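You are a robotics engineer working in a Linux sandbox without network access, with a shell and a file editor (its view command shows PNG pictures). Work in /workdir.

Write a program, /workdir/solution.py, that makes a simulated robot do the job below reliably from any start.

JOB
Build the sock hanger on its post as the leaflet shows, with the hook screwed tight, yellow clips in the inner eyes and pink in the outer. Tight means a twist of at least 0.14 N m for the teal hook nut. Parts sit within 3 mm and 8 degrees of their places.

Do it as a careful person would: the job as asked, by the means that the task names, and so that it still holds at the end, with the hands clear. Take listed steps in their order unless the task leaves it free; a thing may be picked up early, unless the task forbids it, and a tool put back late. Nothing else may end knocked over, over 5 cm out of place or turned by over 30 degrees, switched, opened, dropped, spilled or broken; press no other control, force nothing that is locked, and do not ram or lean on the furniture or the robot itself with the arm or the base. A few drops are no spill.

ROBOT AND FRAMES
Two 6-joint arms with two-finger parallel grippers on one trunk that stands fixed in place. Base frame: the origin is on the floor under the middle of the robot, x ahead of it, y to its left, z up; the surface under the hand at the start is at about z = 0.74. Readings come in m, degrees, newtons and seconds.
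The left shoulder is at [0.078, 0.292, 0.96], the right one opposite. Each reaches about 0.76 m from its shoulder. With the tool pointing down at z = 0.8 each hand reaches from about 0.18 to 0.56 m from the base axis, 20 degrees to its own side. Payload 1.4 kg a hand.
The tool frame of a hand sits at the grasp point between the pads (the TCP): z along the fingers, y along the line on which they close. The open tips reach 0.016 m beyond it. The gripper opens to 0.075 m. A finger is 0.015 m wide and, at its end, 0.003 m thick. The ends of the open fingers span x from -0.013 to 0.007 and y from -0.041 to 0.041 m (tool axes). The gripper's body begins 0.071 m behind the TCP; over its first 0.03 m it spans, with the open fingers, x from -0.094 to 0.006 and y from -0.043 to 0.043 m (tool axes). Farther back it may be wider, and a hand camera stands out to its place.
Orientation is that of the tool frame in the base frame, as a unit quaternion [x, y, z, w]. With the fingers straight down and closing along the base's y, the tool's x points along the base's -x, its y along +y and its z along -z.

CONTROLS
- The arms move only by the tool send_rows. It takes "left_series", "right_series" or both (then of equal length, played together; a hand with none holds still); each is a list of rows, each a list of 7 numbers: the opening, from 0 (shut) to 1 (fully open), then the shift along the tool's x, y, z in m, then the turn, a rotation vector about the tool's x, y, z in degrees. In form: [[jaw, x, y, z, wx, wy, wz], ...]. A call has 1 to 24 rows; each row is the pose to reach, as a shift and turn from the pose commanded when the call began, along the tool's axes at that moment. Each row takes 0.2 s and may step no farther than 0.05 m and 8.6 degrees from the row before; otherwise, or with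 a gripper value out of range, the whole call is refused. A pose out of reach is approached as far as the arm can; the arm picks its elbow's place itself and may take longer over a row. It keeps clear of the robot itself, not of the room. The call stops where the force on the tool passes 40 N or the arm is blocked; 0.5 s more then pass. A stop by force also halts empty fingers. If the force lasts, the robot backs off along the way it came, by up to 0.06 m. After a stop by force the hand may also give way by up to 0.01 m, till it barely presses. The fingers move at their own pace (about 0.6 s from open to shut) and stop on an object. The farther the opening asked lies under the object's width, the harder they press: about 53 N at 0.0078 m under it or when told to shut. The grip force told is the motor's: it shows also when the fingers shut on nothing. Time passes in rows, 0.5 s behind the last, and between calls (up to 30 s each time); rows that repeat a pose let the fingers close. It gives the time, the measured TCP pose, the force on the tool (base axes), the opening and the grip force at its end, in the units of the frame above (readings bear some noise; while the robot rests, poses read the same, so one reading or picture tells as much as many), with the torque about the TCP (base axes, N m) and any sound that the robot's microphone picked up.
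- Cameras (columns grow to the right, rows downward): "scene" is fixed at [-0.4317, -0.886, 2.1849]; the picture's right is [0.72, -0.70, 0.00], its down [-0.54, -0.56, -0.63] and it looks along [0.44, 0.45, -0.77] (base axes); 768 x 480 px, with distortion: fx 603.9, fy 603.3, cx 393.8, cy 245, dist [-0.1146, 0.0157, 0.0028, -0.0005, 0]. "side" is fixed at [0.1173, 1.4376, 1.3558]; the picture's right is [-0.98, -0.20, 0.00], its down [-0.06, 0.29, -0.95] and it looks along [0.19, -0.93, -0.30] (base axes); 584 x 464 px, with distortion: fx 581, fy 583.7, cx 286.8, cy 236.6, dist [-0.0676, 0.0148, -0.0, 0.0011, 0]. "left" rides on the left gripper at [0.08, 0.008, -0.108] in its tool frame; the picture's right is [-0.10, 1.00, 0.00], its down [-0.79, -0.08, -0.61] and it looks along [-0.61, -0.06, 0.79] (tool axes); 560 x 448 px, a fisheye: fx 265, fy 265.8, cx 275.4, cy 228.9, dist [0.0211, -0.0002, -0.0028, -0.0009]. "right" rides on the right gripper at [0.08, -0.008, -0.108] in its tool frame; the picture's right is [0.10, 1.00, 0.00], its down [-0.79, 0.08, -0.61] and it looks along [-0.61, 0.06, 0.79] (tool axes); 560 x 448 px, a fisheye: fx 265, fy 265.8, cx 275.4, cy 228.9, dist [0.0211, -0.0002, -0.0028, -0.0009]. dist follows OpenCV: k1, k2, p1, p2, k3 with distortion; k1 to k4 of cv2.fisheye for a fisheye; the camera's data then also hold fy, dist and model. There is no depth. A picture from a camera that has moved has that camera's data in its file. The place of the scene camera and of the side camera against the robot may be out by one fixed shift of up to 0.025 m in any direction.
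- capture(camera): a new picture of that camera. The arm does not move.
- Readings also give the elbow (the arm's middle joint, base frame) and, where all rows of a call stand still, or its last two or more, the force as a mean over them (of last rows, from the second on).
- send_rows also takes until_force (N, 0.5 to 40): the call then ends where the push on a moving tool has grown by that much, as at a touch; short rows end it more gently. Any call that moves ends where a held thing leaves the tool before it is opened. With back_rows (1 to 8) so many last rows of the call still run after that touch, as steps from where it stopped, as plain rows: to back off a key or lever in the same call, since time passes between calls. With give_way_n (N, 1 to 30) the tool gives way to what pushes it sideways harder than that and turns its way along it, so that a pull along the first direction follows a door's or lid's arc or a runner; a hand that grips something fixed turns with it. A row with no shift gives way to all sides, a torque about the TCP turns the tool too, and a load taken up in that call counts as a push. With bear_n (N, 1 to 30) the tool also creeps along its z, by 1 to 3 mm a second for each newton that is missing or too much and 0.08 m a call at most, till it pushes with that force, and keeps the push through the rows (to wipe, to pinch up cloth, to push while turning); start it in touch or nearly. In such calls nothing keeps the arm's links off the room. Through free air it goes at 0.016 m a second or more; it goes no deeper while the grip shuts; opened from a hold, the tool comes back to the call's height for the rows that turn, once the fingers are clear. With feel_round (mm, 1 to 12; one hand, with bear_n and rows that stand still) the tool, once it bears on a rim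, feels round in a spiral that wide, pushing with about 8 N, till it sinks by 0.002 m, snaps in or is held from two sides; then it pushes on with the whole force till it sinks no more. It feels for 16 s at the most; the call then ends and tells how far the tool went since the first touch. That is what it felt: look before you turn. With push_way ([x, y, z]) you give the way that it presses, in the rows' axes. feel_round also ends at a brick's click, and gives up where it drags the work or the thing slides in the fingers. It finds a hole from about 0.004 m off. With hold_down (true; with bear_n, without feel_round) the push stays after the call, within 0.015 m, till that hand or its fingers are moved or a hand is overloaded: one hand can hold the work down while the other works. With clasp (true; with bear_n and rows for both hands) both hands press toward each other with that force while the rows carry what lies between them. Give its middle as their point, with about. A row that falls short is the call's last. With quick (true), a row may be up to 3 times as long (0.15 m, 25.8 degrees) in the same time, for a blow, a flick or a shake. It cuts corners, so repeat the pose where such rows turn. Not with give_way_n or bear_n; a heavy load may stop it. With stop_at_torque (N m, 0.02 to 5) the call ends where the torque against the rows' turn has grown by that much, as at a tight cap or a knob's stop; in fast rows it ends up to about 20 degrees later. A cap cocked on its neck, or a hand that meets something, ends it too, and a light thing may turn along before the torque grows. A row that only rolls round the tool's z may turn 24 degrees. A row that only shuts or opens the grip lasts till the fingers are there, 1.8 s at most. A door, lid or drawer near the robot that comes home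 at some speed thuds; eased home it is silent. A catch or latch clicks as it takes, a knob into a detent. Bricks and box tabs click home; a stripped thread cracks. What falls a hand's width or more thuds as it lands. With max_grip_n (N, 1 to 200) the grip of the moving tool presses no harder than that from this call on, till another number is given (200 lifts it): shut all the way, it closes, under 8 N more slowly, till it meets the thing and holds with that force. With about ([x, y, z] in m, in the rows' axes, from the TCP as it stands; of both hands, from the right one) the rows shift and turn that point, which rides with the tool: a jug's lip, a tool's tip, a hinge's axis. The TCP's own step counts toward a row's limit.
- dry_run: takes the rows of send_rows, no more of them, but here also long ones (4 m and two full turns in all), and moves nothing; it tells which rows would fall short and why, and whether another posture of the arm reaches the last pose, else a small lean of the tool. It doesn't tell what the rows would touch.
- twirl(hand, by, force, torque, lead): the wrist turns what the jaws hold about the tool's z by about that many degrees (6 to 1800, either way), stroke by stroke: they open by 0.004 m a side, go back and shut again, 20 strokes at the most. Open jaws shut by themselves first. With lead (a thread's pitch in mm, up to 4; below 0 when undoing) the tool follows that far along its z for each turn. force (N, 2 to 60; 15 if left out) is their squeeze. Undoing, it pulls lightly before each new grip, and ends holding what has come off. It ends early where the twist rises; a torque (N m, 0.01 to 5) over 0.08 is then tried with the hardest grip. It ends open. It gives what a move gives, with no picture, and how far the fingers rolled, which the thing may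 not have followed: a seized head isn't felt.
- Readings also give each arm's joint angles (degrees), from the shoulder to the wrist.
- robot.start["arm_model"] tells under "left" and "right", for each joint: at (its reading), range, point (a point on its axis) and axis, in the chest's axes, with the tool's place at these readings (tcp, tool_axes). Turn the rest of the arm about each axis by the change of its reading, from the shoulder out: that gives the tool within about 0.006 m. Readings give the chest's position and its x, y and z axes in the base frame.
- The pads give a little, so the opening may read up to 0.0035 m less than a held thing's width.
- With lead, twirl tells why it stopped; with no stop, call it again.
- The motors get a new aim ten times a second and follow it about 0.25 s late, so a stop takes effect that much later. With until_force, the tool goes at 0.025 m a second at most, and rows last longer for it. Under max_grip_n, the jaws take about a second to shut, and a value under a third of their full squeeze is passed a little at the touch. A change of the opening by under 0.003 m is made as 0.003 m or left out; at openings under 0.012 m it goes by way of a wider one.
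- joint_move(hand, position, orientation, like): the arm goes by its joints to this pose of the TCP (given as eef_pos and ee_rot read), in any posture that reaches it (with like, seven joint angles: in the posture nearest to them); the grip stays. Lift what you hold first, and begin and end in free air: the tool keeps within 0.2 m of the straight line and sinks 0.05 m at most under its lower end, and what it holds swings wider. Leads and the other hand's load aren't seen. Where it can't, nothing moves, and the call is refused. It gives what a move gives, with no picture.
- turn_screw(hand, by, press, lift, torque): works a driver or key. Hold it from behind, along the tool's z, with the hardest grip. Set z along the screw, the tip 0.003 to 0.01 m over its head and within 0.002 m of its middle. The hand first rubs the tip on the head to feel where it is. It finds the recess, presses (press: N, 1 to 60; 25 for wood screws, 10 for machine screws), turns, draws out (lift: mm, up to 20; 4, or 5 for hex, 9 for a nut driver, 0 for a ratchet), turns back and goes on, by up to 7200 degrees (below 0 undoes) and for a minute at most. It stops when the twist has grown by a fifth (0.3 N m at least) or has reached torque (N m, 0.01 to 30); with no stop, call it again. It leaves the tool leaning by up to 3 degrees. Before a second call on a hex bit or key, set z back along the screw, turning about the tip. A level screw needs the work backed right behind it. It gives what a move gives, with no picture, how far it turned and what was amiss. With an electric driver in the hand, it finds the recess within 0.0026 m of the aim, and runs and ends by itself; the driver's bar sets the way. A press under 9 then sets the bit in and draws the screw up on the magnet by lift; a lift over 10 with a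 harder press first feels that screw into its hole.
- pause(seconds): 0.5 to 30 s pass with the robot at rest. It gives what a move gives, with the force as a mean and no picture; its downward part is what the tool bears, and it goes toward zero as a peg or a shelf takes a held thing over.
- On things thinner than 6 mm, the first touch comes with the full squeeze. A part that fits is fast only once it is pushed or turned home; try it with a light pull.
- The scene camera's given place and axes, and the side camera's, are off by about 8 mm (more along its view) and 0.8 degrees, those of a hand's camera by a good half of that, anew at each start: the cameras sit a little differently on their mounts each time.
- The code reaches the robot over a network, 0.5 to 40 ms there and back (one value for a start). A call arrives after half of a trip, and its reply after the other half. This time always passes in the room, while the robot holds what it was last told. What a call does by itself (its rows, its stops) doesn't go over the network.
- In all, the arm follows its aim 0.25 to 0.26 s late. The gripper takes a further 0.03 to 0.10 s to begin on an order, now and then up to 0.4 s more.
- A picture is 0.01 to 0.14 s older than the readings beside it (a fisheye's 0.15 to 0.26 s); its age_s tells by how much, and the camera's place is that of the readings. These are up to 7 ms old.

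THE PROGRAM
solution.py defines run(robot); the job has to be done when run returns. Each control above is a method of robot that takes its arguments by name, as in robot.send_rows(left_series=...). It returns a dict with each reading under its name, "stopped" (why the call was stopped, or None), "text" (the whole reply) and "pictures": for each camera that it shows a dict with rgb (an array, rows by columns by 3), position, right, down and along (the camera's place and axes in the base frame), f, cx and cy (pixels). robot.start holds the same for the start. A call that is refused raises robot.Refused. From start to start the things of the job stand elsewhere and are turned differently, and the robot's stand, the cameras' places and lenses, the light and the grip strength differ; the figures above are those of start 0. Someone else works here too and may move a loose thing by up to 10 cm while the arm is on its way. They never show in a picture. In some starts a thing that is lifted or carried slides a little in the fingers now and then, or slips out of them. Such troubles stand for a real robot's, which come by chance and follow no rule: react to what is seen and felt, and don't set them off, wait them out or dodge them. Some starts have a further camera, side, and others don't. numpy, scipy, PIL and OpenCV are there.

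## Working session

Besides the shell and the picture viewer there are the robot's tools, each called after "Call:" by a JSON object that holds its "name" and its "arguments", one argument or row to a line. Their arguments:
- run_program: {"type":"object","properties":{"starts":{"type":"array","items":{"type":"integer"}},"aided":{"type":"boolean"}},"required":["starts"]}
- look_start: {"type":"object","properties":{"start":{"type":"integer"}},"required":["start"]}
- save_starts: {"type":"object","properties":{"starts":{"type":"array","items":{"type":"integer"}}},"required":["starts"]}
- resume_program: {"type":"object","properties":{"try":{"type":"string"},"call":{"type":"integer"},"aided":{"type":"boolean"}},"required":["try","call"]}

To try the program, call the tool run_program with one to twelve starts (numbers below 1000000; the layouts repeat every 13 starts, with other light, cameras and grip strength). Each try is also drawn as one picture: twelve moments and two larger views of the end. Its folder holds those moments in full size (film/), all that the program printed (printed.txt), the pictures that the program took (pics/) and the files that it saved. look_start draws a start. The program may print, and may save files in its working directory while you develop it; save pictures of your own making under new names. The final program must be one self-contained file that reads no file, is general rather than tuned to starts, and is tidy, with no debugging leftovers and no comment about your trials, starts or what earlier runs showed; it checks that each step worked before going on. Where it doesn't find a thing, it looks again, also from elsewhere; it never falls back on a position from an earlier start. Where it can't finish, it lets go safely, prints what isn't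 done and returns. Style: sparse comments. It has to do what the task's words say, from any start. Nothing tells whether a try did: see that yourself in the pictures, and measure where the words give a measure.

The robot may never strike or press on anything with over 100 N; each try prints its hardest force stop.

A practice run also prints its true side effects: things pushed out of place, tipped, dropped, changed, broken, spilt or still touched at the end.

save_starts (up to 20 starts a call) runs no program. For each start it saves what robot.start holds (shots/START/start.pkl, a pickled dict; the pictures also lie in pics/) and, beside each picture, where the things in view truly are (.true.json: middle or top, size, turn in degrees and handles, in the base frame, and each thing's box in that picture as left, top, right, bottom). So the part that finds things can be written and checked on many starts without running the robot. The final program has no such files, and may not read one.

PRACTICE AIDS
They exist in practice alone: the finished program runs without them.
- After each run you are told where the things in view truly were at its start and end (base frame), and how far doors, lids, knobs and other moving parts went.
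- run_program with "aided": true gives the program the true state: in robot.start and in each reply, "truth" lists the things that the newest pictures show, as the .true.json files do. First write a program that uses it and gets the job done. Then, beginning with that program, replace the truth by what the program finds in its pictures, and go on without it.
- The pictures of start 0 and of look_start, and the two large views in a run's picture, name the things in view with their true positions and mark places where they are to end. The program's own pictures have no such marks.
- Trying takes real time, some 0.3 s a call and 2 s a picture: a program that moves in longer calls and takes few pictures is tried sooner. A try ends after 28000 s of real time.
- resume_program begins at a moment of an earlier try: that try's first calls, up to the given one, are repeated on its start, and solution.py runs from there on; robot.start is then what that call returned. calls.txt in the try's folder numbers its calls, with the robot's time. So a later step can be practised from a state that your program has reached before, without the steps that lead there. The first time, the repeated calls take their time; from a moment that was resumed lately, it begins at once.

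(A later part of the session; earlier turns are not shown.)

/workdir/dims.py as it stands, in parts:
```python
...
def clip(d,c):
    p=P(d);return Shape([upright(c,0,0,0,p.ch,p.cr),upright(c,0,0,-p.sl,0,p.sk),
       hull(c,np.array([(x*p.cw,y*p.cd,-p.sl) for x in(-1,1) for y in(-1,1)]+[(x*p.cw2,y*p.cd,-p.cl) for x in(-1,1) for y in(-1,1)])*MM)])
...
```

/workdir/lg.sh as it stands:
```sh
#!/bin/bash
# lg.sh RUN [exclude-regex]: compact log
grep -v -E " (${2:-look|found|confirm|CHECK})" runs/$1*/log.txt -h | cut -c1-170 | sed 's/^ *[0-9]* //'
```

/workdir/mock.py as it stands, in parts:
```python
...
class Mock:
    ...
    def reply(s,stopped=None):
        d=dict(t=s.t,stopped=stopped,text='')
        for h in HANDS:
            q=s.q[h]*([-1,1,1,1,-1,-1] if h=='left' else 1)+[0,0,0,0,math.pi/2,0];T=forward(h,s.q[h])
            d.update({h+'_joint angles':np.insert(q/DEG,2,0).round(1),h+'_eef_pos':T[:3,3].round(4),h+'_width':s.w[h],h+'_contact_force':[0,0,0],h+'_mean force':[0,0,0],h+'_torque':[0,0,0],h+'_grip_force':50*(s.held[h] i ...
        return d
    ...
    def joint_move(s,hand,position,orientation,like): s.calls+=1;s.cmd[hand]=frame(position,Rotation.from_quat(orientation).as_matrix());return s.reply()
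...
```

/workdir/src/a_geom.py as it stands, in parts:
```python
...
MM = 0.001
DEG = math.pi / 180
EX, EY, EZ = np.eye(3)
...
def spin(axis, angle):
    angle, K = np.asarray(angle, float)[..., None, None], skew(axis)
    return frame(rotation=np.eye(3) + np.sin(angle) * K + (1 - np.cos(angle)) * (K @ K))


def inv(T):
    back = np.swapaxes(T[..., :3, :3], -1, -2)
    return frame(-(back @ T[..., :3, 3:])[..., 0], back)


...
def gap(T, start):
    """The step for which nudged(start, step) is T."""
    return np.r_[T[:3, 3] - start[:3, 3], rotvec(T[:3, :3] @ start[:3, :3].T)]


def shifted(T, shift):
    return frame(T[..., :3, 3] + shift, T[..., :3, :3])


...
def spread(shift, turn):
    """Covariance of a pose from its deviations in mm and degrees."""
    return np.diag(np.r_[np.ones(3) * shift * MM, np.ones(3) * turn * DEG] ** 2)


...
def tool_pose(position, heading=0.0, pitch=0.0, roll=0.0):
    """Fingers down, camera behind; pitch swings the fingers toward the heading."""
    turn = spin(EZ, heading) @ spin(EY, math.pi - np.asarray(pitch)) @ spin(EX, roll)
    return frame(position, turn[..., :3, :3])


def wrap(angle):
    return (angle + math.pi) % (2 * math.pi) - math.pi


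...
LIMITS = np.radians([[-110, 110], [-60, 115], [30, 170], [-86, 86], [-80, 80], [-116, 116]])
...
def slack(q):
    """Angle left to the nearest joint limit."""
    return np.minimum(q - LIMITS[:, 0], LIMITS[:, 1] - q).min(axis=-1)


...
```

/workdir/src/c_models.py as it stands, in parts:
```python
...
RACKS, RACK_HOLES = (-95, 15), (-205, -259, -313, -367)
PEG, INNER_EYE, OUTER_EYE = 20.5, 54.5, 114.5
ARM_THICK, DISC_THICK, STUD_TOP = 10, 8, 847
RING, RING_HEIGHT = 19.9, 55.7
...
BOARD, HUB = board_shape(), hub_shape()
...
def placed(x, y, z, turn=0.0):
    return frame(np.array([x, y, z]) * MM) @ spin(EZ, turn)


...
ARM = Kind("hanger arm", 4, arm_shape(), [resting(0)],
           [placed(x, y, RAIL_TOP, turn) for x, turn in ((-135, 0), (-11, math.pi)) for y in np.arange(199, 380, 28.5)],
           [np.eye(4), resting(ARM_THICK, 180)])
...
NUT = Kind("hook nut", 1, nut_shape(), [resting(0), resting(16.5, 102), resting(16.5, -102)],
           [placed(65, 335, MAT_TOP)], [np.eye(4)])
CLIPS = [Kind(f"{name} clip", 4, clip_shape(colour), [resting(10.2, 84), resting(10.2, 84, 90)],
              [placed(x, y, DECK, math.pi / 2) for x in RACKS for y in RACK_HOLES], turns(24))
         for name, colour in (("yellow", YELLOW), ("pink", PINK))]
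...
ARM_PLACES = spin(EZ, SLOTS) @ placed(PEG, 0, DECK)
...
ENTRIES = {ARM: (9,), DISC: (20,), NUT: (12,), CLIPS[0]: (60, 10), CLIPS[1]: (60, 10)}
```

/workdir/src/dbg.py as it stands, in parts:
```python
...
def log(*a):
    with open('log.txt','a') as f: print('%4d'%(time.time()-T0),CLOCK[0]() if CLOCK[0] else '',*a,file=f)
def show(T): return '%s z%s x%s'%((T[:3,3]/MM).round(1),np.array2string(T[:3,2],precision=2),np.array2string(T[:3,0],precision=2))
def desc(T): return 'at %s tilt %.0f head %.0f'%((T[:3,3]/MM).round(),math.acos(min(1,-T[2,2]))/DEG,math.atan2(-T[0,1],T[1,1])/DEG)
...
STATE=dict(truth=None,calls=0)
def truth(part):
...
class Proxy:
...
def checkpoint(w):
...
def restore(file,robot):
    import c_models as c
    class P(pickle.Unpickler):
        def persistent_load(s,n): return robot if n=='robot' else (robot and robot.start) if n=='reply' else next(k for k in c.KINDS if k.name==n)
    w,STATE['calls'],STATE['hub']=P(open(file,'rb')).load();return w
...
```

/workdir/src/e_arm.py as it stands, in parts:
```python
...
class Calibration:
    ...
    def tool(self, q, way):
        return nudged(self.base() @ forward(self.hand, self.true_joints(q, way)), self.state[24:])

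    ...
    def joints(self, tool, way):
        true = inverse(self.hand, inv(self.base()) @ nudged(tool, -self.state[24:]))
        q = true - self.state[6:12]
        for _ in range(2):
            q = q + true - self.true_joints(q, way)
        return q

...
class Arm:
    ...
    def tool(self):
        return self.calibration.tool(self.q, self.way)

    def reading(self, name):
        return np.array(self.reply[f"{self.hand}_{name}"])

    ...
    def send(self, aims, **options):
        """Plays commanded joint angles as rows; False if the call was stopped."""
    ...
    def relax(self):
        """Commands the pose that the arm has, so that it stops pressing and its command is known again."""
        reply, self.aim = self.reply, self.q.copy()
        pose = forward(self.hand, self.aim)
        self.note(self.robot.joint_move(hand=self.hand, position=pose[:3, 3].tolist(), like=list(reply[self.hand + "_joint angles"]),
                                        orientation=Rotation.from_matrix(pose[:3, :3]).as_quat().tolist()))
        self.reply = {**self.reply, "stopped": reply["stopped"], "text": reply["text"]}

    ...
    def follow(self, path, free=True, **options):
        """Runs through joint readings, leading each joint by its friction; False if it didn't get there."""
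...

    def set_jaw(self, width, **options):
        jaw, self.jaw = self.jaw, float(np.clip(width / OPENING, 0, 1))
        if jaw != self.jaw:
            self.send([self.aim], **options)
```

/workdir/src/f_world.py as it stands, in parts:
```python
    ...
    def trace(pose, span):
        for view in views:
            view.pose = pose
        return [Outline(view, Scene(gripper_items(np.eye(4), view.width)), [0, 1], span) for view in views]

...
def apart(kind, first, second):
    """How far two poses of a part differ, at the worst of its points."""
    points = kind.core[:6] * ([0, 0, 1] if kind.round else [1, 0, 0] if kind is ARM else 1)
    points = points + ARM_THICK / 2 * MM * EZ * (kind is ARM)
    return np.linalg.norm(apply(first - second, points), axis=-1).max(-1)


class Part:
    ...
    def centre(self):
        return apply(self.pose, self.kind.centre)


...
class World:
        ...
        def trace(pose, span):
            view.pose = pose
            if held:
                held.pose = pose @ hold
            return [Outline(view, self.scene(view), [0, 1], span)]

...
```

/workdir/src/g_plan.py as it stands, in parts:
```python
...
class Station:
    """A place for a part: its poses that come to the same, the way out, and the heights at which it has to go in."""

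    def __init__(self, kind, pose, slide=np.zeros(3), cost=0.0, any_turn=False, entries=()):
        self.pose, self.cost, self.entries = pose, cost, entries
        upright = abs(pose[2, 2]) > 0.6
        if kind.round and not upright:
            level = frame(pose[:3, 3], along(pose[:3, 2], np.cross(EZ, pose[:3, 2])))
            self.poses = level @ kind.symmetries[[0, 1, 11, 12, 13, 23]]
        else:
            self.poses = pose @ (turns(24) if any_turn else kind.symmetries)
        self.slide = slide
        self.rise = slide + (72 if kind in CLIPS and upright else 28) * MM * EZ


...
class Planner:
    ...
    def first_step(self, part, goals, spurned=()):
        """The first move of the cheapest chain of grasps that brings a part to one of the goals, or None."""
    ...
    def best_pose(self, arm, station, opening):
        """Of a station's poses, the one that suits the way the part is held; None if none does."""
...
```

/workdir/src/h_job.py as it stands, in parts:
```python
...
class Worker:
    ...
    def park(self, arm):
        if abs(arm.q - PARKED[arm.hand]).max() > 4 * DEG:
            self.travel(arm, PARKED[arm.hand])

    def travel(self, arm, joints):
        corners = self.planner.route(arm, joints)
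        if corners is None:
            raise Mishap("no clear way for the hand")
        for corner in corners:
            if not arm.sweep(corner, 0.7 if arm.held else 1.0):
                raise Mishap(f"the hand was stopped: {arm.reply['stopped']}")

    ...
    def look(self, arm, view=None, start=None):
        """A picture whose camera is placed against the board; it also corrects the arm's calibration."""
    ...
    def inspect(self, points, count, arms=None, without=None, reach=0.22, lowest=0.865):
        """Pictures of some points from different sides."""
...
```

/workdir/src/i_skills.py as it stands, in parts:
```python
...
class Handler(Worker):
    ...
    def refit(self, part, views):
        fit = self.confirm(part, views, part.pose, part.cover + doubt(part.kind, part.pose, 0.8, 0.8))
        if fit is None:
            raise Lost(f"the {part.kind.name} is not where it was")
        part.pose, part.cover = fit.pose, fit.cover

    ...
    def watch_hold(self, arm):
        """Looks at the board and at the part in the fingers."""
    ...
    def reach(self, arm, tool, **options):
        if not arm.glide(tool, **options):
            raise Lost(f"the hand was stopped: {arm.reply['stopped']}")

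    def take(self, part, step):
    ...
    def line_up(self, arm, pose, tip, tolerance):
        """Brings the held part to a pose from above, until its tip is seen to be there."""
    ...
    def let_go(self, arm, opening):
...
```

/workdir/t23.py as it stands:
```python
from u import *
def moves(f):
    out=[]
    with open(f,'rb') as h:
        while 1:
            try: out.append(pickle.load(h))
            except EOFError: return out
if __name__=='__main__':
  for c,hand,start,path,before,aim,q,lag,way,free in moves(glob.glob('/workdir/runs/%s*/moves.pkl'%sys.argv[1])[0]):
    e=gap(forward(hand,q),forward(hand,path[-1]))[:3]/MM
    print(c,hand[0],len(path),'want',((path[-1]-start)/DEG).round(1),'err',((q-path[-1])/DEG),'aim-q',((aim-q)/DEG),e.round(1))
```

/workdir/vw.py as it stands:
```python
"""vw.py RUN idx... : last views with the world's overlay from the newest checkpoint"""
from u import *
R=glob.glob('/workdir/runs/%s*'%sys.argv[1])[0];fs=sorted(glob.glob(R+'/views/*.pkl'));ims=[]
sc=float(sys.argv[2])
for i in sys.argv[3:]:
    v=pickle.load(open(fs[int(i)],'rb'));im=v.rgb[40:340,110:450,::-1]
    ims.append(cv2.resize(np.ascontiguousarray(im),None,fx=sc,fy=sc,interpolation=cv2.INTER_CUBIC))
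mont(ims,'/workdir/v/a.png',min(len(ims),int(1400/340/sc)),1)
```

Call:
{"name": "resume_program", "arguments": {
  "try": "018_start0",
  "call": 366,
  "aided": true
}}

```text
start 0: the program ran to its end; ended at 646 s after 18 calls; force stops 0; side effects: hanger hook is still touched; picture: runs/019_start0/film.png
truly, at the start (base frame, m): teal hanger arm middle [0.35, 0.21, 0.764], turned 0.0 degrees; yellow sock clip middle [0.33, -0.365, 0.794], turned -90.0 degrees; pink sock clip middle [0.33, -0.419, 0.794], turned -90.0 degrees; teal hanger arm middle [0.35, 0.153, 0.764], turned 0.0 degrees; yellow sock clip middle [0.33, -0.473, 0.794], turned -90.0 degrees; pink sock clip middle [0.33, -0.527, 0.794], turned -90.0 degrees; teal hanger arm middle [0.35, 0.096, 0.764], turned 0.0 degrees; yellow sock clip middle [0.44, -0.419, 0.794], turned -90.0 degrees; pink sock clip middle [0.44, -0.365, 0.794], turned -90.0 degrees; teal hanger arm middle [0.35, 0.039, 0.764], turned 0.0 degrees; yellow sock clip middle [0.44, -0.527, 0.794], turned -90.0 degrees; pink sock clip middle [0.44, -0.473, 0.794], turned -90.0 degrees; white clamp disc middle [0.49, 0.075, 0.761], turned -90.0 degrees; teal hook nut middle [0.466, 0.224, 0.759], turned 94.0 degrees; hanger hub middle [0.425, -0.16, 0.82], turned -90.0 degrees; brown work board middle [0.405, -0.16, 0.778], turned -90.0 degrees
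truly, at the end (base frame, m): teal hanger arm middle [0.366, -0.214, 0.821], turned -137.0 degrees; yellow sock clip middle [0.329, -0.365, 0.793], turned -90.0 degrees; pink sock clip middle [0.329, -0.419, 0.793], turned -90.0 degrees; teal hanger arm middle [0.372, -0.1, 0.821], turned 132.0 degrees; yellow sock clip middle [0.329, -0.473, 0.793], turned -90.0 degrees; pink sock clip middle [0.329, -0.527, 0.793], turned -90.0 degrees; teal hanger arm middle [0.478, -0.22, 0.821], turned -48.0 degrees; yellow sock clip middle [0.439, -0.419, 0.793], turned -90.0 degrees; pink sock clip middle [0.439, -0.365, 0.793], turned -90.0 degrees; teal hanger arm middle [0.485, -0.107, 0.821], turned 42.0 degrees; yellow sock clip middle [0.439, -0.527, 0.793], turned -90.0 degrees; pink sock clip middle [0.439, -0.473, 0.793], turned -90.0 degrees; white clamp disc middle [0.425, -0.16, 0.83], turned -95.0 degrees; teal hook nut middle [0.425, -0.16, 0.874], turned -111.0 degrees; hanger hub middle [0.425, -0.16, 0.819], turned -93.0 degrees; brown work board middle [0.405, -0.16, 0.778], turned -90.0 degrees
```

```bash
cd /workdir; ./lg.sh 019 | cut -c1-170| tail -60
```

```text
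c367 t627 1.5 turned -1.2 [ 0. 14.  5.] [ 3.5 -0.3  1.1] [-0.1 -0.8  0.6 -0.7  0.3  0.7] 5.5 []
c368 t628 3.0 turned -2.1 [-4. 12. 19.] [3.1 0.9 1.5] [-0.  -0.8  0.7 -0.9  0.5  1.4] 5.5 []
c369 t630 4.5 turned -3.6 [-6. 16. 18.] [2.4 0.2 0.8] [-0.1 -0.5  0.2 -0.4  0.4  1.4] 5.5 []
c370 t631 6.0 turned -4.8 [-6. 15. 18.] [ 1.2 -1.5  2. ] [ 0.1 -0.  -0.1 -0.7  0.6  1.8] 5.5 []
c371 t632 7.5 turned -6.2 [-3. 16. 23.] [ 3.2 -0.1  2.1] [ 0.2 -0.7  0.4 -0.7  0.6  1.8] 5.5 []
c372 t632    TRUTH [  0.   0. 874.] yaw -97.0 tilt 0 mine-true [-0.5 -0.6 -0.2]
c373 t634 9.0 turned -7.7 [-5. 16. 20.] [1.7 0.1 1.5] [ 0.1 -0.6  0.4 -0.7  0.8  1.9] 5.5 []
c374 t635 10.5 turned -9.1 [-6. 19. 21.] [ 2.4 -0.1  3.7] [ 0.1  0.   0.7 -0.9  0.6  1.8] 5.5 []
c375 t637 12.0 turned -10.9 [-2. 17. 22.] [ 3.6 -0.2  0.5] [ 0.  -0.4  0.1 -0.3  0.7  1.6] 5.5 []
c376 t638 13.5 turned -12.0 [-1. 11. 24.] [-1.7 -1.4  0.8] [ 0.2  0.8 -0.8 -0.6  0.8  2.1] 5.5 []
c377 t639 15.0 turned -13.7 [-2. 21. 22.] [ 2.2 -1.3  6.6] [ 0.1  0.8  0.7 -0.8  0.7  1.7] 5.5 []
c378 t639    TRUTH [  0.   0. 874.] yaw -104.0 tilt 0 mine-true [-0.4 -0.2  0.1]
c379 t641 16.5 turned -14.8 [-2. 17. 24.] [ 2.  -1.5  2.6] [-0.1 -0.6  0.9 -1.3  0.7  2.1] 5.5 []
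c380 t642 18.0 turned -16.5 [-9. 13. 26.] [2.7 1.2 1.1] [-0.2 -0.6  0.4 -0.8  0.8  2. ] 5.5 []
c381 t644 19.5 turned -18.0 [-5. 17. 30.] [ 1.1 -1.3  4.2] [-0.1  0.   0.7 -1.   0.8  2.1] 5.5 []
c382 t645 21.0 turned -19.5 [ 7. 13. 25.] [ 2.7 -0.8  1.1] [ 0.1 -0.7  0.5 -0.8  0.6  1.9] 5.5 []
c383 t646 22.5 turned -20.9 [ 2. 13. 26.] [1.3 0.  1.7] [-0.   0.   0.5 -0.8  0.7  2.1] 5.5 []
c384 t646    TRUTH [  0.   0. 874.] yaw -111.0 tilt 0 mine-true [-0.4 -0.1 -0.1]
```

```bash
cd /workdir; cat > solution.py <<'E'
import sys; sys.path.insert(0,'/workdir/src')
from i_skills import *
def hub(): return [(t['name'][-3:],t['yaw']) for t in STATE['truth'] if t['name'][-3:] in('hub','arm','nut')]
def run(robot):
    robot=Proxy(robot);w=restore('/workdir/runs/018_start0/cp/366.pkl',robot)
    nut=[p for p in w.world.parts if p.kind is NUT][0];arm=w.arms[1]
    T0=arm.tool
    for k in range(1,16):
        arm.follow([arm.calibration.joints(spin(EZ,-(k-1+f)*10*DEG)@T0,arm.way) for f in (.25,.5,.75,1)],free=False)
        log(k*10,'turned %.1f'%(gap(arm.tool,T0)[5]/DEG),arm.reading('torque')*100,arm.reading('contact_force'),'%.1f'%((arm.aim-arm.q)[5]/DEG),'%.1f'%(arm.width/MM),[l for l in arm.reply['text'].split('\n') if not l.startswith(('left','right','chest','t:'))])
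        if k in(3,6,10,15):
            w.look(arm);log(hub())
        if k==3:
            arm.relax();arm.set_jaw(.03);w.look(arm);log('open',hub());arm.set_jaw(0)
E
```

```text
(no output)
```

Call:
{"name": "resume_program", "arguments": {
  "try": "018_start0",
  "call": 366,
  "aided": true
}}

```text
start 0: the program ran to its end; ended at 653 s after 23 calls; force stops 0; side effects: hanger hook is still touched; hanger arm does not stay where it was left; picture: runs/020_start0/film.png
truly, at the start (base frame, m): teal hanger arm middle [0.35, 0.21, 0.764], turned 0.0 degrees; yellow sock clip middle [0.33, -0.365, 0.794], turned -90.0 degrees; pink sock clip middle [0.33, -0.419, 0.794], turned -90.0 degrees; teal hanger arm middle [0.35, 0.153, 0.764], turned 0.0 degrees; yellow sock clip middle [0.33, -0.473, 0.794], turned -90.0 degrees; pink sock clip middle [0.33, -0.527, 0.794], turned -90.0 degrees; teal hanger arm middle [0.35, 0.096, 0.764], turned 0.0 degrees; yellow sock clip middle [0.44, -0.419, 0.794], turned -90.0 degrees; pink sock clip middle [0.44, -0.365, 0.794], turned -90.0 degrees; teal hanger arm middle [0.35, 0.039, 0.764], turned 0.0 degrees; yellow sock clip middle [0.44, -0.527, 0.794], turned -90.0 degrees; pink sock clip middle [0.44, -0.473, 0.794], turned -90.0 degrees; white clamp disc middle [0.49, 0.075, 0.761], turned -90.0 degrees; teal hook nut middle [0.466, 0.224, 0.759], turned 94.0 degrees; hanger hub middle [0.425, -0.16, 0.82], turned -90.0 degrees; brown work board middle [0.405, -0.16, 0.778], turned -90.0 degrees
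truly, at the end (base frame, m): teal hanger arm middle [0.356, -0.203, 0.823], turned -146.0 degrees; yellow sock clip middle [0.315, -0.357, 0.793], turned -84.0 degrees; pink sock clip middle [0.312, -0.411, 0.793], turned -82.0 degrees; teal hanger arm middle [0.376, -0.092, 0.821], turned 125.0 degrees; yellow sock clip middle [0.308, -0.465, 0.793], turned -82.0 degrees; pink sock clip middle [0.305, -0.519, 0.793], turned -82.0 degrees; teal hanger arm middle [0.467, -0.224, 0.823], turned -56.0 degrees; yellow sock clip middle [0.421, -0.417, 0.793], turned -89.0 degrees; pink sock clip middle [0.425, -0.364, 0.793], turned -89.0 degrees; teal hanger arm middle [0.487, -0.112, 0.821], turned 35.0 degrees; yellow sock clip middle [0.415, -0.525, 0.793], turned -89.0 degrees; pink sock clip middle [0.418, -0.471, 0.793], turned -88.0 degrees; white clamp disc middle [0.422, -0.157, 0.831], turned -106.0 degrees; teal hook nut middle [0.422, -0.156, 0.875], turned 141.0 degrees; hanger hub middle [0.422, -0.157, 0.82], turned -98.0 degrees; brown work board middle [0.402, -0.156, 0.778], turned -94.0 degrees
```

```bash
cd /workdir; ./lg.sh 020 | cut -c1-170| tail -60
```

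```text
c367 t627 10 turned -8.8 [ 1. 15. 21.] [3.6 0.2 2.3] 1.6 5.5 []
c368 t629 20 turned -18.2 [-9. 18. 25.] [3.1 0.5 1.5] 2.3 5.5 []
c369 t630 30 turned -27.8 [-1. 12. 31.] [ 4.7 -0.2  2.4] 2.6 5.5 []
c370 t630 [('arm', -136.0), ('arm', 133.0), ('arm', -47.0), ('arm', 44.0), ('nut', -118.0), ('hub', -93.0)]
c373 t632 open [('arm', -135.0), ('arm', 134.0), ('arm', -46.0), ('arm', 44.0), ('nut', -118.0), ('hub', -92.0)]
c375 t635 40 turned -37.3 [ 4.  9. 43.] [ 3.8 -0.5  1.3] 3.2 5.5 []
c376 t637 50 turned -46.4 [-3. 11. 56.] [ 1.8 -1.   1.1] 4.1 5.5 []
c377 t638 60 turned -55.7 [ 2. 11. 66.] [ 2.7 -1.6 -0.2] 4.7 5.8 []
c378 t638 [('arm', -138.0), ('arm', 132.0), ('arm', -49.0), ('arm', 41.0), ('nut', -145.0), ('hub', -94.0)]
c379 t640 70 turned -65.2 [ 6.  3. 81.] [ 0.2 -1.3 -0.9] 5.2 5.8 []
c380 t642 80 turned -74.7 [  6. -11.  81.] [ 1.2 -1.   0.8] 5.7 5.8 []
c381 t643 90 turned -83.5 [ 12. -22. 109.] [-3.7 -4.1  1. ] 6.9 6.0 []
c382 t645 100 turned -93.2 [  9. -21. 121.] [-2.2 -3.  -0.2] 7.1 6.0 []
c383 t645 [('arm', -141.0), ('arm', 129.0), ('arm', -52.0), ('arm', 39.0), ('nut', 178.0), ('hub', -96.0)]
c384 t647 110 turned -102.5 [ 30. -19. 151.] [-1.3 -3.4  0.9] 8.4 6.0 []
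c385 t648 120 turned -111.3 [ 16. -20. 158.] [-1.9 -5.1 -0.4] 9.4 6.2 []
c386 t650 130 turned -120.3 [ 17. -33. 179.] [-1.  -3.2  0.4] 10.4 6.7 []
c387 t651 140 turned -129.5 [ 25. -24. 196.] [-2.4 -3.8  0.4] 11.0 8.4 []
c388 t653 150 turned -138.6 [ 24. -13. 207.] [-2.2 -2.7 -0.3] 11.6 11.3 []
c389 t653 [('arm', -146.0), ('arm', 125.0), ('arm', -56.0), ('arm', 35.0), ('nut', 141.0), ('hub', -98.0)]
```

```bash
cd /workdir
python3 - <<'E'
p='src/c_models.py';s=open(p).read()
s=s.replace("PEG, INNER_EYE, OUTER_EYE = 20.5, 54.5, 114.5","PEG, INNER_EYE, OUTER_EYE = 20.1, 54.6, 114.6");open(p,'w').write(s)
p='src/g_plan.py';s=open(p).read()
s=s.replace("any_turn=False, entries=()):\n        self.pose, self.cost, self.entries = pose, cost, entries","any_turn=False, entries=(), host=None):\n        self.pose, self.cost, self.entries, self.host = pose, cost, entries, host");open(p,'w').write(s)
p='src/e_arm.py';s=open(p).read()
s=s.replace('''    def set_jaw''','''    def trace(self, tools, free=True, **options):
        """Takes the tool through poses."""
        joints = [self.calibration.joints(tool, self.way) for tool in tools]
        return self.follow(np.clip(joints, *(LIMITS + [-DEG, DEG]).T), free, **options)

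    def set_jaw''');open(p,'w').write(s)
E
cat > src/j_build.py <<'E'
from i_skills import *


# ---------------------------------------------------------------- the job

TIGHT = 0.23
STROKE = 90 * DEG
ON_STUD = spread((0.3, 0.3, 1.5), (0.5, 0.5, 8))


def heading(pose):
    return math.atan2(pose[1, 0], pose[0, 0])


class Builder(Handler):
    def hook_grip(self, nut, turn, pitch, up=0.0):
        return tool_pose([0, 0, nut.pose[2, 3] + (RING_HEIGHT - 6) * MM + up], turn, pitch)

    def roll(self, arm, nut, start, end, pitch, pace, up=0.0, **options):
        shares = np.linspace(0, 1, 2 + int(abs(end - start) / pace))[1:]
        return arm.trace([self.hook_grip(nut, start + (end - start) * share, pitch, up * share) for share in shares], **options)

    def watch_nut(self, arm, nut):
        nut.pose, nut.cover = placed(0, 0, nut.pose[2, 3] / MM, heading(nut.pose)), ON_STUD
        self.refit(nut, [self.look(arm)])
        truth(nut)  # dbg

    def screw(self, nut):
        """Turns the hook clockwise in half turns until the twist has grown enough."""
        def room(choice):
            arm, middle, pitch = choice
            tools = self.hook_grip(nut, middle + np.linspace(-STROKE, STROKE, 9), pitch)
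            return min(slack(arm.calibration.joints(tool, arm.way)) for tool in tools)

        arm, middle, pitch = max(((arm, math.atan2(*-arm.calibration.shoulder[1::-1, 3]) + lead * DEG, pitch * DEG)
                                  for arm in self.arms for lead in (-10, 0, 10) for pitch in (15, 20, 25)), key=room)
        log("screw", arm.hand, middle / DEG, pitch / DEG, room((arm, middle, pitch)) / DEG)  # dbg
        end = middle - STROKE

        def first_turn():
            return end + 12 * DEG + (heading(nut.pose) - end - 12 * DEG) % math.pi

        turn, twists = first_turn(), []
        self.park(self.arms[arm is self.arms[0]])
        arm.set_jaw(64 * MM)
        self.travel(arm, arm.calibration.joints(self.hook_grip(nut, turn, pitch, 50 * MM), arm.way))
        self.watch_nut(arm, nut)
        self.reach(arm, self.hook_grip(nut, turn, pitch))
        tight = False
        for _ in range(20):
            self.watch_nut(arm, nut)
            turn += wrap(2 * (heading(nut.pose) - turn)) / 2
            self.reach(arm, self.hook_grip(nut, turn, pitch))
            arm.set_jaw(0)
            hold, firm = inv(arm.tool) @ nut.pose, False
            while turn > end + 2 * DEG and not tight:
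                goal = max(end, turn - (7 if firm else 60) * DEG)
                stopped = not self.roll(arm, nut, turn, goal, pitch, 5 * DEG, -MM, free=False, **{} if firm else {"stop_at_torque": 0.2})
                turn = turn + wrap(heading(arm.tool) + math.pi - turn) if stopped else goal
                twists += [] if stopped else [arm.reading("torque")[2]]
                grown = twists[-1] - np.median(twists[:9]) if twists else 0
                firm, tight = stopped or firm or grown > 0.08, len(twists) > 1 and grown > TIGHT and twists[-2] - np.median(twists[:9]) > TIGHT - 0.05
                log("  twist", round(turn / DEG), arm.reading("torque") * 100, "%.2f" % grown, "%.1f" % ((arm.aim - arm.q)[5] / DEG))  # dbg
            nut.pose = arm.tool @ hold
            arm.relax()
            arm.set_jaw(64 * MM)
            if tight:
                break
            self.roll(arm, nut, turn, first_turn(), pitch, 8 * DEG)
            turn = first_turn()
        self.watch_nut(arm, nut)
        self.reach(arm, self.hook_grip(nut, turn, pitch, 50 * MM))
        return tight
E
cat > solution.py <<'E'
import sys; sys.path.insert(0,'/workdir/src')
from j_build import *
def hub(): return [(t['name'][-3:],t['yaw']) for t in STATE['truth'] if t['name'][-3:] in('hub','arm','nut')]
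def run(robot):
    robot=Proxy(robot);w=restore('/workdir/runs/018_start0/cp/353.pkl',robot);w.__class__=Builder
    nut=[p for p in w.world.parts if p.kind is NUT][0];arm=w.arms[1]
    w.reach(arm,shifted(arm.tool,.05*EZ))
    log(w.screw(nut),show(nut.pose),hub());nut.done=True
    arms=[p for p in w.world.parts if p.kind is ARM]
    views=w.inspect(np.array([p.centre for p in arms]),2)
    for p in arms:
        p.pose=ARM_PLACES[apart(ARM,ARM_PLACES,p.pose).argmin()];p.cover=spread((.5,.5,.3),(.3,.3,1.5));w.refit(p,views);truth(p)
    checkpoint(w)
    kind=CLIPS[0];part=min([p for p in w.world.parts if p.kind is kind],key=lambda p:np.linalg.norm(p.centre[:2]))
    goals=[Station(kind,a.pose@placed(INNER_EYE,0,ARM_THICK),entries=ENTRIES[kind],host=a) for a in arms]
    step=w.planner.first_step(part,goals);log('STEP',kind.name,step.arm.hand,desc(step.tool),show(step.target.pose),step.cost)
    w.take(part,step);checkpoint(w);arm=step.arm;st=step.target
    pose=w.planner.best_pose(arm,st,step.opening);log(desc(pose@inv(arm.hold)))
    w.travel(arm, arm.calibration.joints(shifted(pose, st.rise) @ inv(arm.hold), arm.way));w.watch_hold(arm)
    w.line_up(arm,shifted(pose,62.5*MM*EZ),-.06*EZ,2*MM);w.line_up(arm,shifted(pose,14*MM*EZ),-.01*EZ,.9*MM);checkpoint(w)
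    for h in (-1.5,-6):
        w.reach(arm,shifted(pose,h*MM*EZ)@inv(arm.hold),pace=4*MM,free=False);w.watch_hold(arm);log('down',h,gap(part.pose,pose)/U,arm.reading('contact_force'))
    checkpoint(w);arm.relax()
    for f in (10,25):
        arm.send([arm.aim]*10,bear_n=f,push_way=list(-arm.tool[2,:3]));log([l for l in arm.reply['text'].split('\n') if not l.startswith(('left','right','chest','t:'))]);w.watch_hold(arm);log('bear',f,gap(part.pose,pose)/U)
    w.let_go(arm,step.opening);log(show(part.pose));checkpoint(w)
E
python3 -c "
import sys; sys.path.insert(0,'src')
from j_build import *"
```

```text
(no output)
```

Call:
{"name": "resume_program", "arguments": {
  "try": "018_start0",
  "call": 353,
  "aided": true
}}

```text
start 0: the program ran to its end; ended at 693 s after 67 calls; force stops 1, the hardest at 40 N; side effects: none; picture: runs/021_start0/film.png
truly, at the start (base frame, m): teal hanger arm middle [0.35, 0.21, 0.764], turned 0.0 degrees; yellow sock clip middle [0.33, -0.365, 0.794], turned -90.0 degrees; pink sock clip middle [0.33, -0.419, 0.794], turned -90.0 degrees; teal hanger arm middle [0.35, 0.153, 0.764], turned 0.0 degrees; yellow sock clip middle [0.33, -0.473, 0.794], turned -90.0 degrees; pink sock clip middle [0.33, -0.527, 0.794], turned -90.0 degrees; teal hanger arm middle [0.35, 0.096, 0.764], turned 0.0 degrees; yellow sock clip middle [0.44, -0.419, 0.794], turned -90.0 degrees; pink sock clip middle [0.44, -0.365, 0.794], turned -90.0 degrees; teal hanger arm middle [0.35, 0.039, 0.764], turned 0.0 degrees; yellow sock clip middle [0.44, -0.527, 0.794], turned -90.0 degrees; pink sock clip middle [0.44, -0.473, 0.794], turned -90.0 degrees; white clamp disc middle [0.49, 0.075, 0.761], turned -90.0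 degrees; teal hook nut middle [0.466, 0.224, 0.759], turned 94.0 degrees; hanger hub middle [0.425, -0.16, 0.82], turned -90.0 degrees; brown work board middle [0.405, -0.16, 0.778], turned -90.0 degrees
truly, at the end (base frame, m): teal hanger arm middle [0.37, -0.217, 0.822], turned -134.0 degrees; yellow sock clip middle [0.374, -0.213, 0.804], turned 22.0 degrees; pink sock clip middle [0.329, -0.419, 0.794], turned -90.0 degrees; teal hanger arm middle [0.369, -0.103, 0.822], turned 135.0 degrees; yellow sock clip middle [0.328, -0.473, 0.794], turned -90.0 degrees; pink sock clip middle [0.328, -0.527, 0.794], turned -90.0 degrees; teal hanger arm middle [0.483, -0.216, 0.822], turned -44.0 degrees; yellow sock clip middle [0.439, -0.419, 0.794], turned -90.0 degrees; pink sock clip middle [0.439, -0.365, 0.794], turned -90.0 degrees; teal hanger arm middle [0.481, -0.102, 0.822], turned 46.0 degrees; yellow sock clip middle [0.438, -0.527, 0.794], turned -90.0 degrees; pink sock clip middle [0.438, -0.473, 0.794], turned -90.0 degrees; white clamp disc middle [0.425, -0.16, 0.831], turned -93.0 degrees; teal hook nut middle [0.425, -0.16, 0.875], turned -120.0 degrees; hanger hub middle [0.425, -0.16, 0.82], turned -90.0 degrees; brown work board middle [0.405, -0.16, 0.778], turned -90.0 degrees
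```

```bash
cd /workdir; ./lg.sh 021 | cut -c1-250| tail -60
```

```text
c354 t600 screw right 13.392497753751096 14.999999999999998 21.814863466129967
c356 t602    TRUTH [  0.   0. 876.] yaw 114.0 tilt 0 mine-true [ 0.2  0.  -0.9]
c358 t604    TRUTH [  0.   0. 876.] yaw 114.0 tilt 0 mine-true [-0.  -0.2 -0.2]
c361 t610   twist 54 [-4.  5.  8.] 0.00 0.9
c362 t614   twist -6 [-2.  1.  7.] -0.01 0.8
c363 t617 STOPPED stopped in row 12 (right hand): the force on the tool passed its limit at 40 N (the readings are from after the stop); the commanded pose is now th
c364 t618   twist -55 [-7.  1.  5.] -0.01 -0.0
c365 t619   twist -62 [4. 8. 8.] 0.00 0.9
c366 t620   twist -69 [-2.  9. 10.] 0.02 1.3
c367 t621   twist -76 [-7.  8. 12.] 0.04 1.5
c371 t628    TRUTH [  0.   0. 875.] yaw -73.0 tilt 0 mine-true [ 0.2 -0.6  0.1]
c374 t633 STOPPED stopped in row 4 (right hand): the torque grew by the amount asked; the commanded pose is now the measured one
c375 t634   twist 93 [-4. -8. -2.] 0.04 0.0
c376 t635   twist 86 [-3. -9. 18.] 0.09 1.9
c377 t636   twist 79 [  5. -18.  24.] 0.14 2.1
c378 t637   twist 72 [-1. -7. 31.] 0.20 2.2
c379 t638   twist 65 [-7. -4. 28.] 0.16 2.5
c380 t640   twist 58 [-2. -7. 31.] 0.19 2.9
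c381 t641   twist 51 [-19.  -2.  46.] 0.34 3.3
c384 t643    TRUTH [  0.   0. 875.] yaw -123.0 tilt 0 mine-true [ 0.1  0.1 -0.8]
c385 t645 True [  0.2   0.1 834.8] z[-0. -0.  1.] x[0.55 0.84 0.  ] [('arm', -136.0), ('arm', 133.0), ('arm', -47.0), ('arm', 44.0), ('nut', -123.0), ('hub', -93.0)]
c390 t652    TRUTH [-54.  59. 822.] yaw 133.0 tilt 0 mine-true [-0.9  0.8 -0.4]
c390 t652    TRUTH [ 54. -59. 822.] yaw -47.0 tilt 0 mine-true [ 1.4  0.  -0.7]
c390 t652    TRUTH [-58. -54. 822.] yaw -136.0 tilt 0 mine-true [-0.4 -1.4 -0.4]
c390 t652    TRUTH [ 58.  55. 822.] yaw 44.0 tilt 0 mine-true [ 0.5  0.7 -0.5]
c390 t652 STEP yellow clip right at [ -93. -206.  835.] tilt 1 head -20 [-54.5 -51.6 826.6] z[-0. -0.  1.] x[-0.72 -0.69 -0.  ] 7.713088128068261
c397 t665 grip 20.2 of 21.6 miss [-0.4  0.3  0.3]
c399 t668    TRUTH [ -94. -205.  866.] yaw -88.0 tilt 0 mine-true [ 1.9 -1.  -2.2]
c399 t668 at [-55. -50. 845.] tilt 0 head 89
c402 t675    TRUTH [-57. -50. 878.] yaw 20.0 tilt 1 mine-true [ 0.3  0.6 -2.1]
c404 t677    TRUTH [-55. -52. 868.] yaw 21.0 tilt 1 mine-true [ 0.7  1.3 -3.5]
c404 t677 line [ 0.1  0.9 -1.3] [0.1 0.1 0.3]
c406 t679    TRUTH [-55. -52. 820.] yaw 20.0 tilt 1 mine-true [ 0.6  0.8 -3.7]
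c406 t679 line [ 0.   0.4 -1.1] [-0.2 -0.2 -0.2]
c408 t680    TRUTH [-55. -52. 805.] yaw 21.0 tilt 1 mine-true [ 0.7  1.1 -3. ]
c408 t680 down -1.5 [ 0.2  0.6 -1.3  0.2 -0.1  0.3] [0.5 1.2 0.7]
c410 t682    TRUTH [-55. -52. 802.] yaw 21.0 tilt 0 mine-true [ 0.5  0.9 -3.1]
c410 t682 down -6 [-0.1  0.3 -4.5  0.3 -0.1  0.2] [-0.1  0.1  2.2]
c413 t686 ['stops so far: 1, the hardest at 40 N']
c414 t686    TRUTH [-53. -52. 798.] yaw 21.0 tilt 1 mine-true [ 1.   0.5 -2.6]
c414 t686 bear 10 [ 2.1 -0.  -7.9  0.3 -0.9  0.2]
c416 t690 ['stops so far: 1, the hardest at 40 N']
c417 t690    TRUTH [-51. -53. 797.] yaw 21.0 tilt 1 mine-true [ 0.2  0.6 -3.5]
c417 t690 bear 25 [ 3.1 -1.  -9.8  0.3 -1.5  0.2]
c420 t692    TRUTH [-51. -53. 804.] yaw 22.0 tilt 0 mine-true [ 0.7  2.6 -8.4]
c420 t692 [-50.2 -50.2 818.8] z[0.01 0.01 1.  ] x[-0.97 -0.25  0.01]
```

```bash
cd /workdir; ls; wc -l src/*
```

```text
ba.py
cal.pkl
dims.json
dims.py
finger.json
finger2.json
layouts
lg.sh
mock.py
mont.py
mounts.pkl
pics
poses4.pkl
runs
shots
solution.py
src
start0
t1.py
t10.py
t11.py
t12.py
t13.py
t14.py
t15.py
t16.py
t17.py
t18.py
t19.py
t2.py
t20.py
t21.py
t22.py
t23.py
t24.py
t25.py
t3.py
t4.py
t5.py
t5h.py
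t6.py
t7.py
t8.py
t9.py
u.py
v
vw.py
      0 src/__pycache__
    168 src/a_geom.py
    162 src/b_solids.py
    127 src/c_models.py
    258 src/d_view.py
     50 src/dbg.py
    166 src/e_arm.py
    226 src/f_world.py
    304 src/g_plan.py
    134 src/h_job.py
    129 src/i_skills.py
     73 src/j_build.py
   1797 total
```

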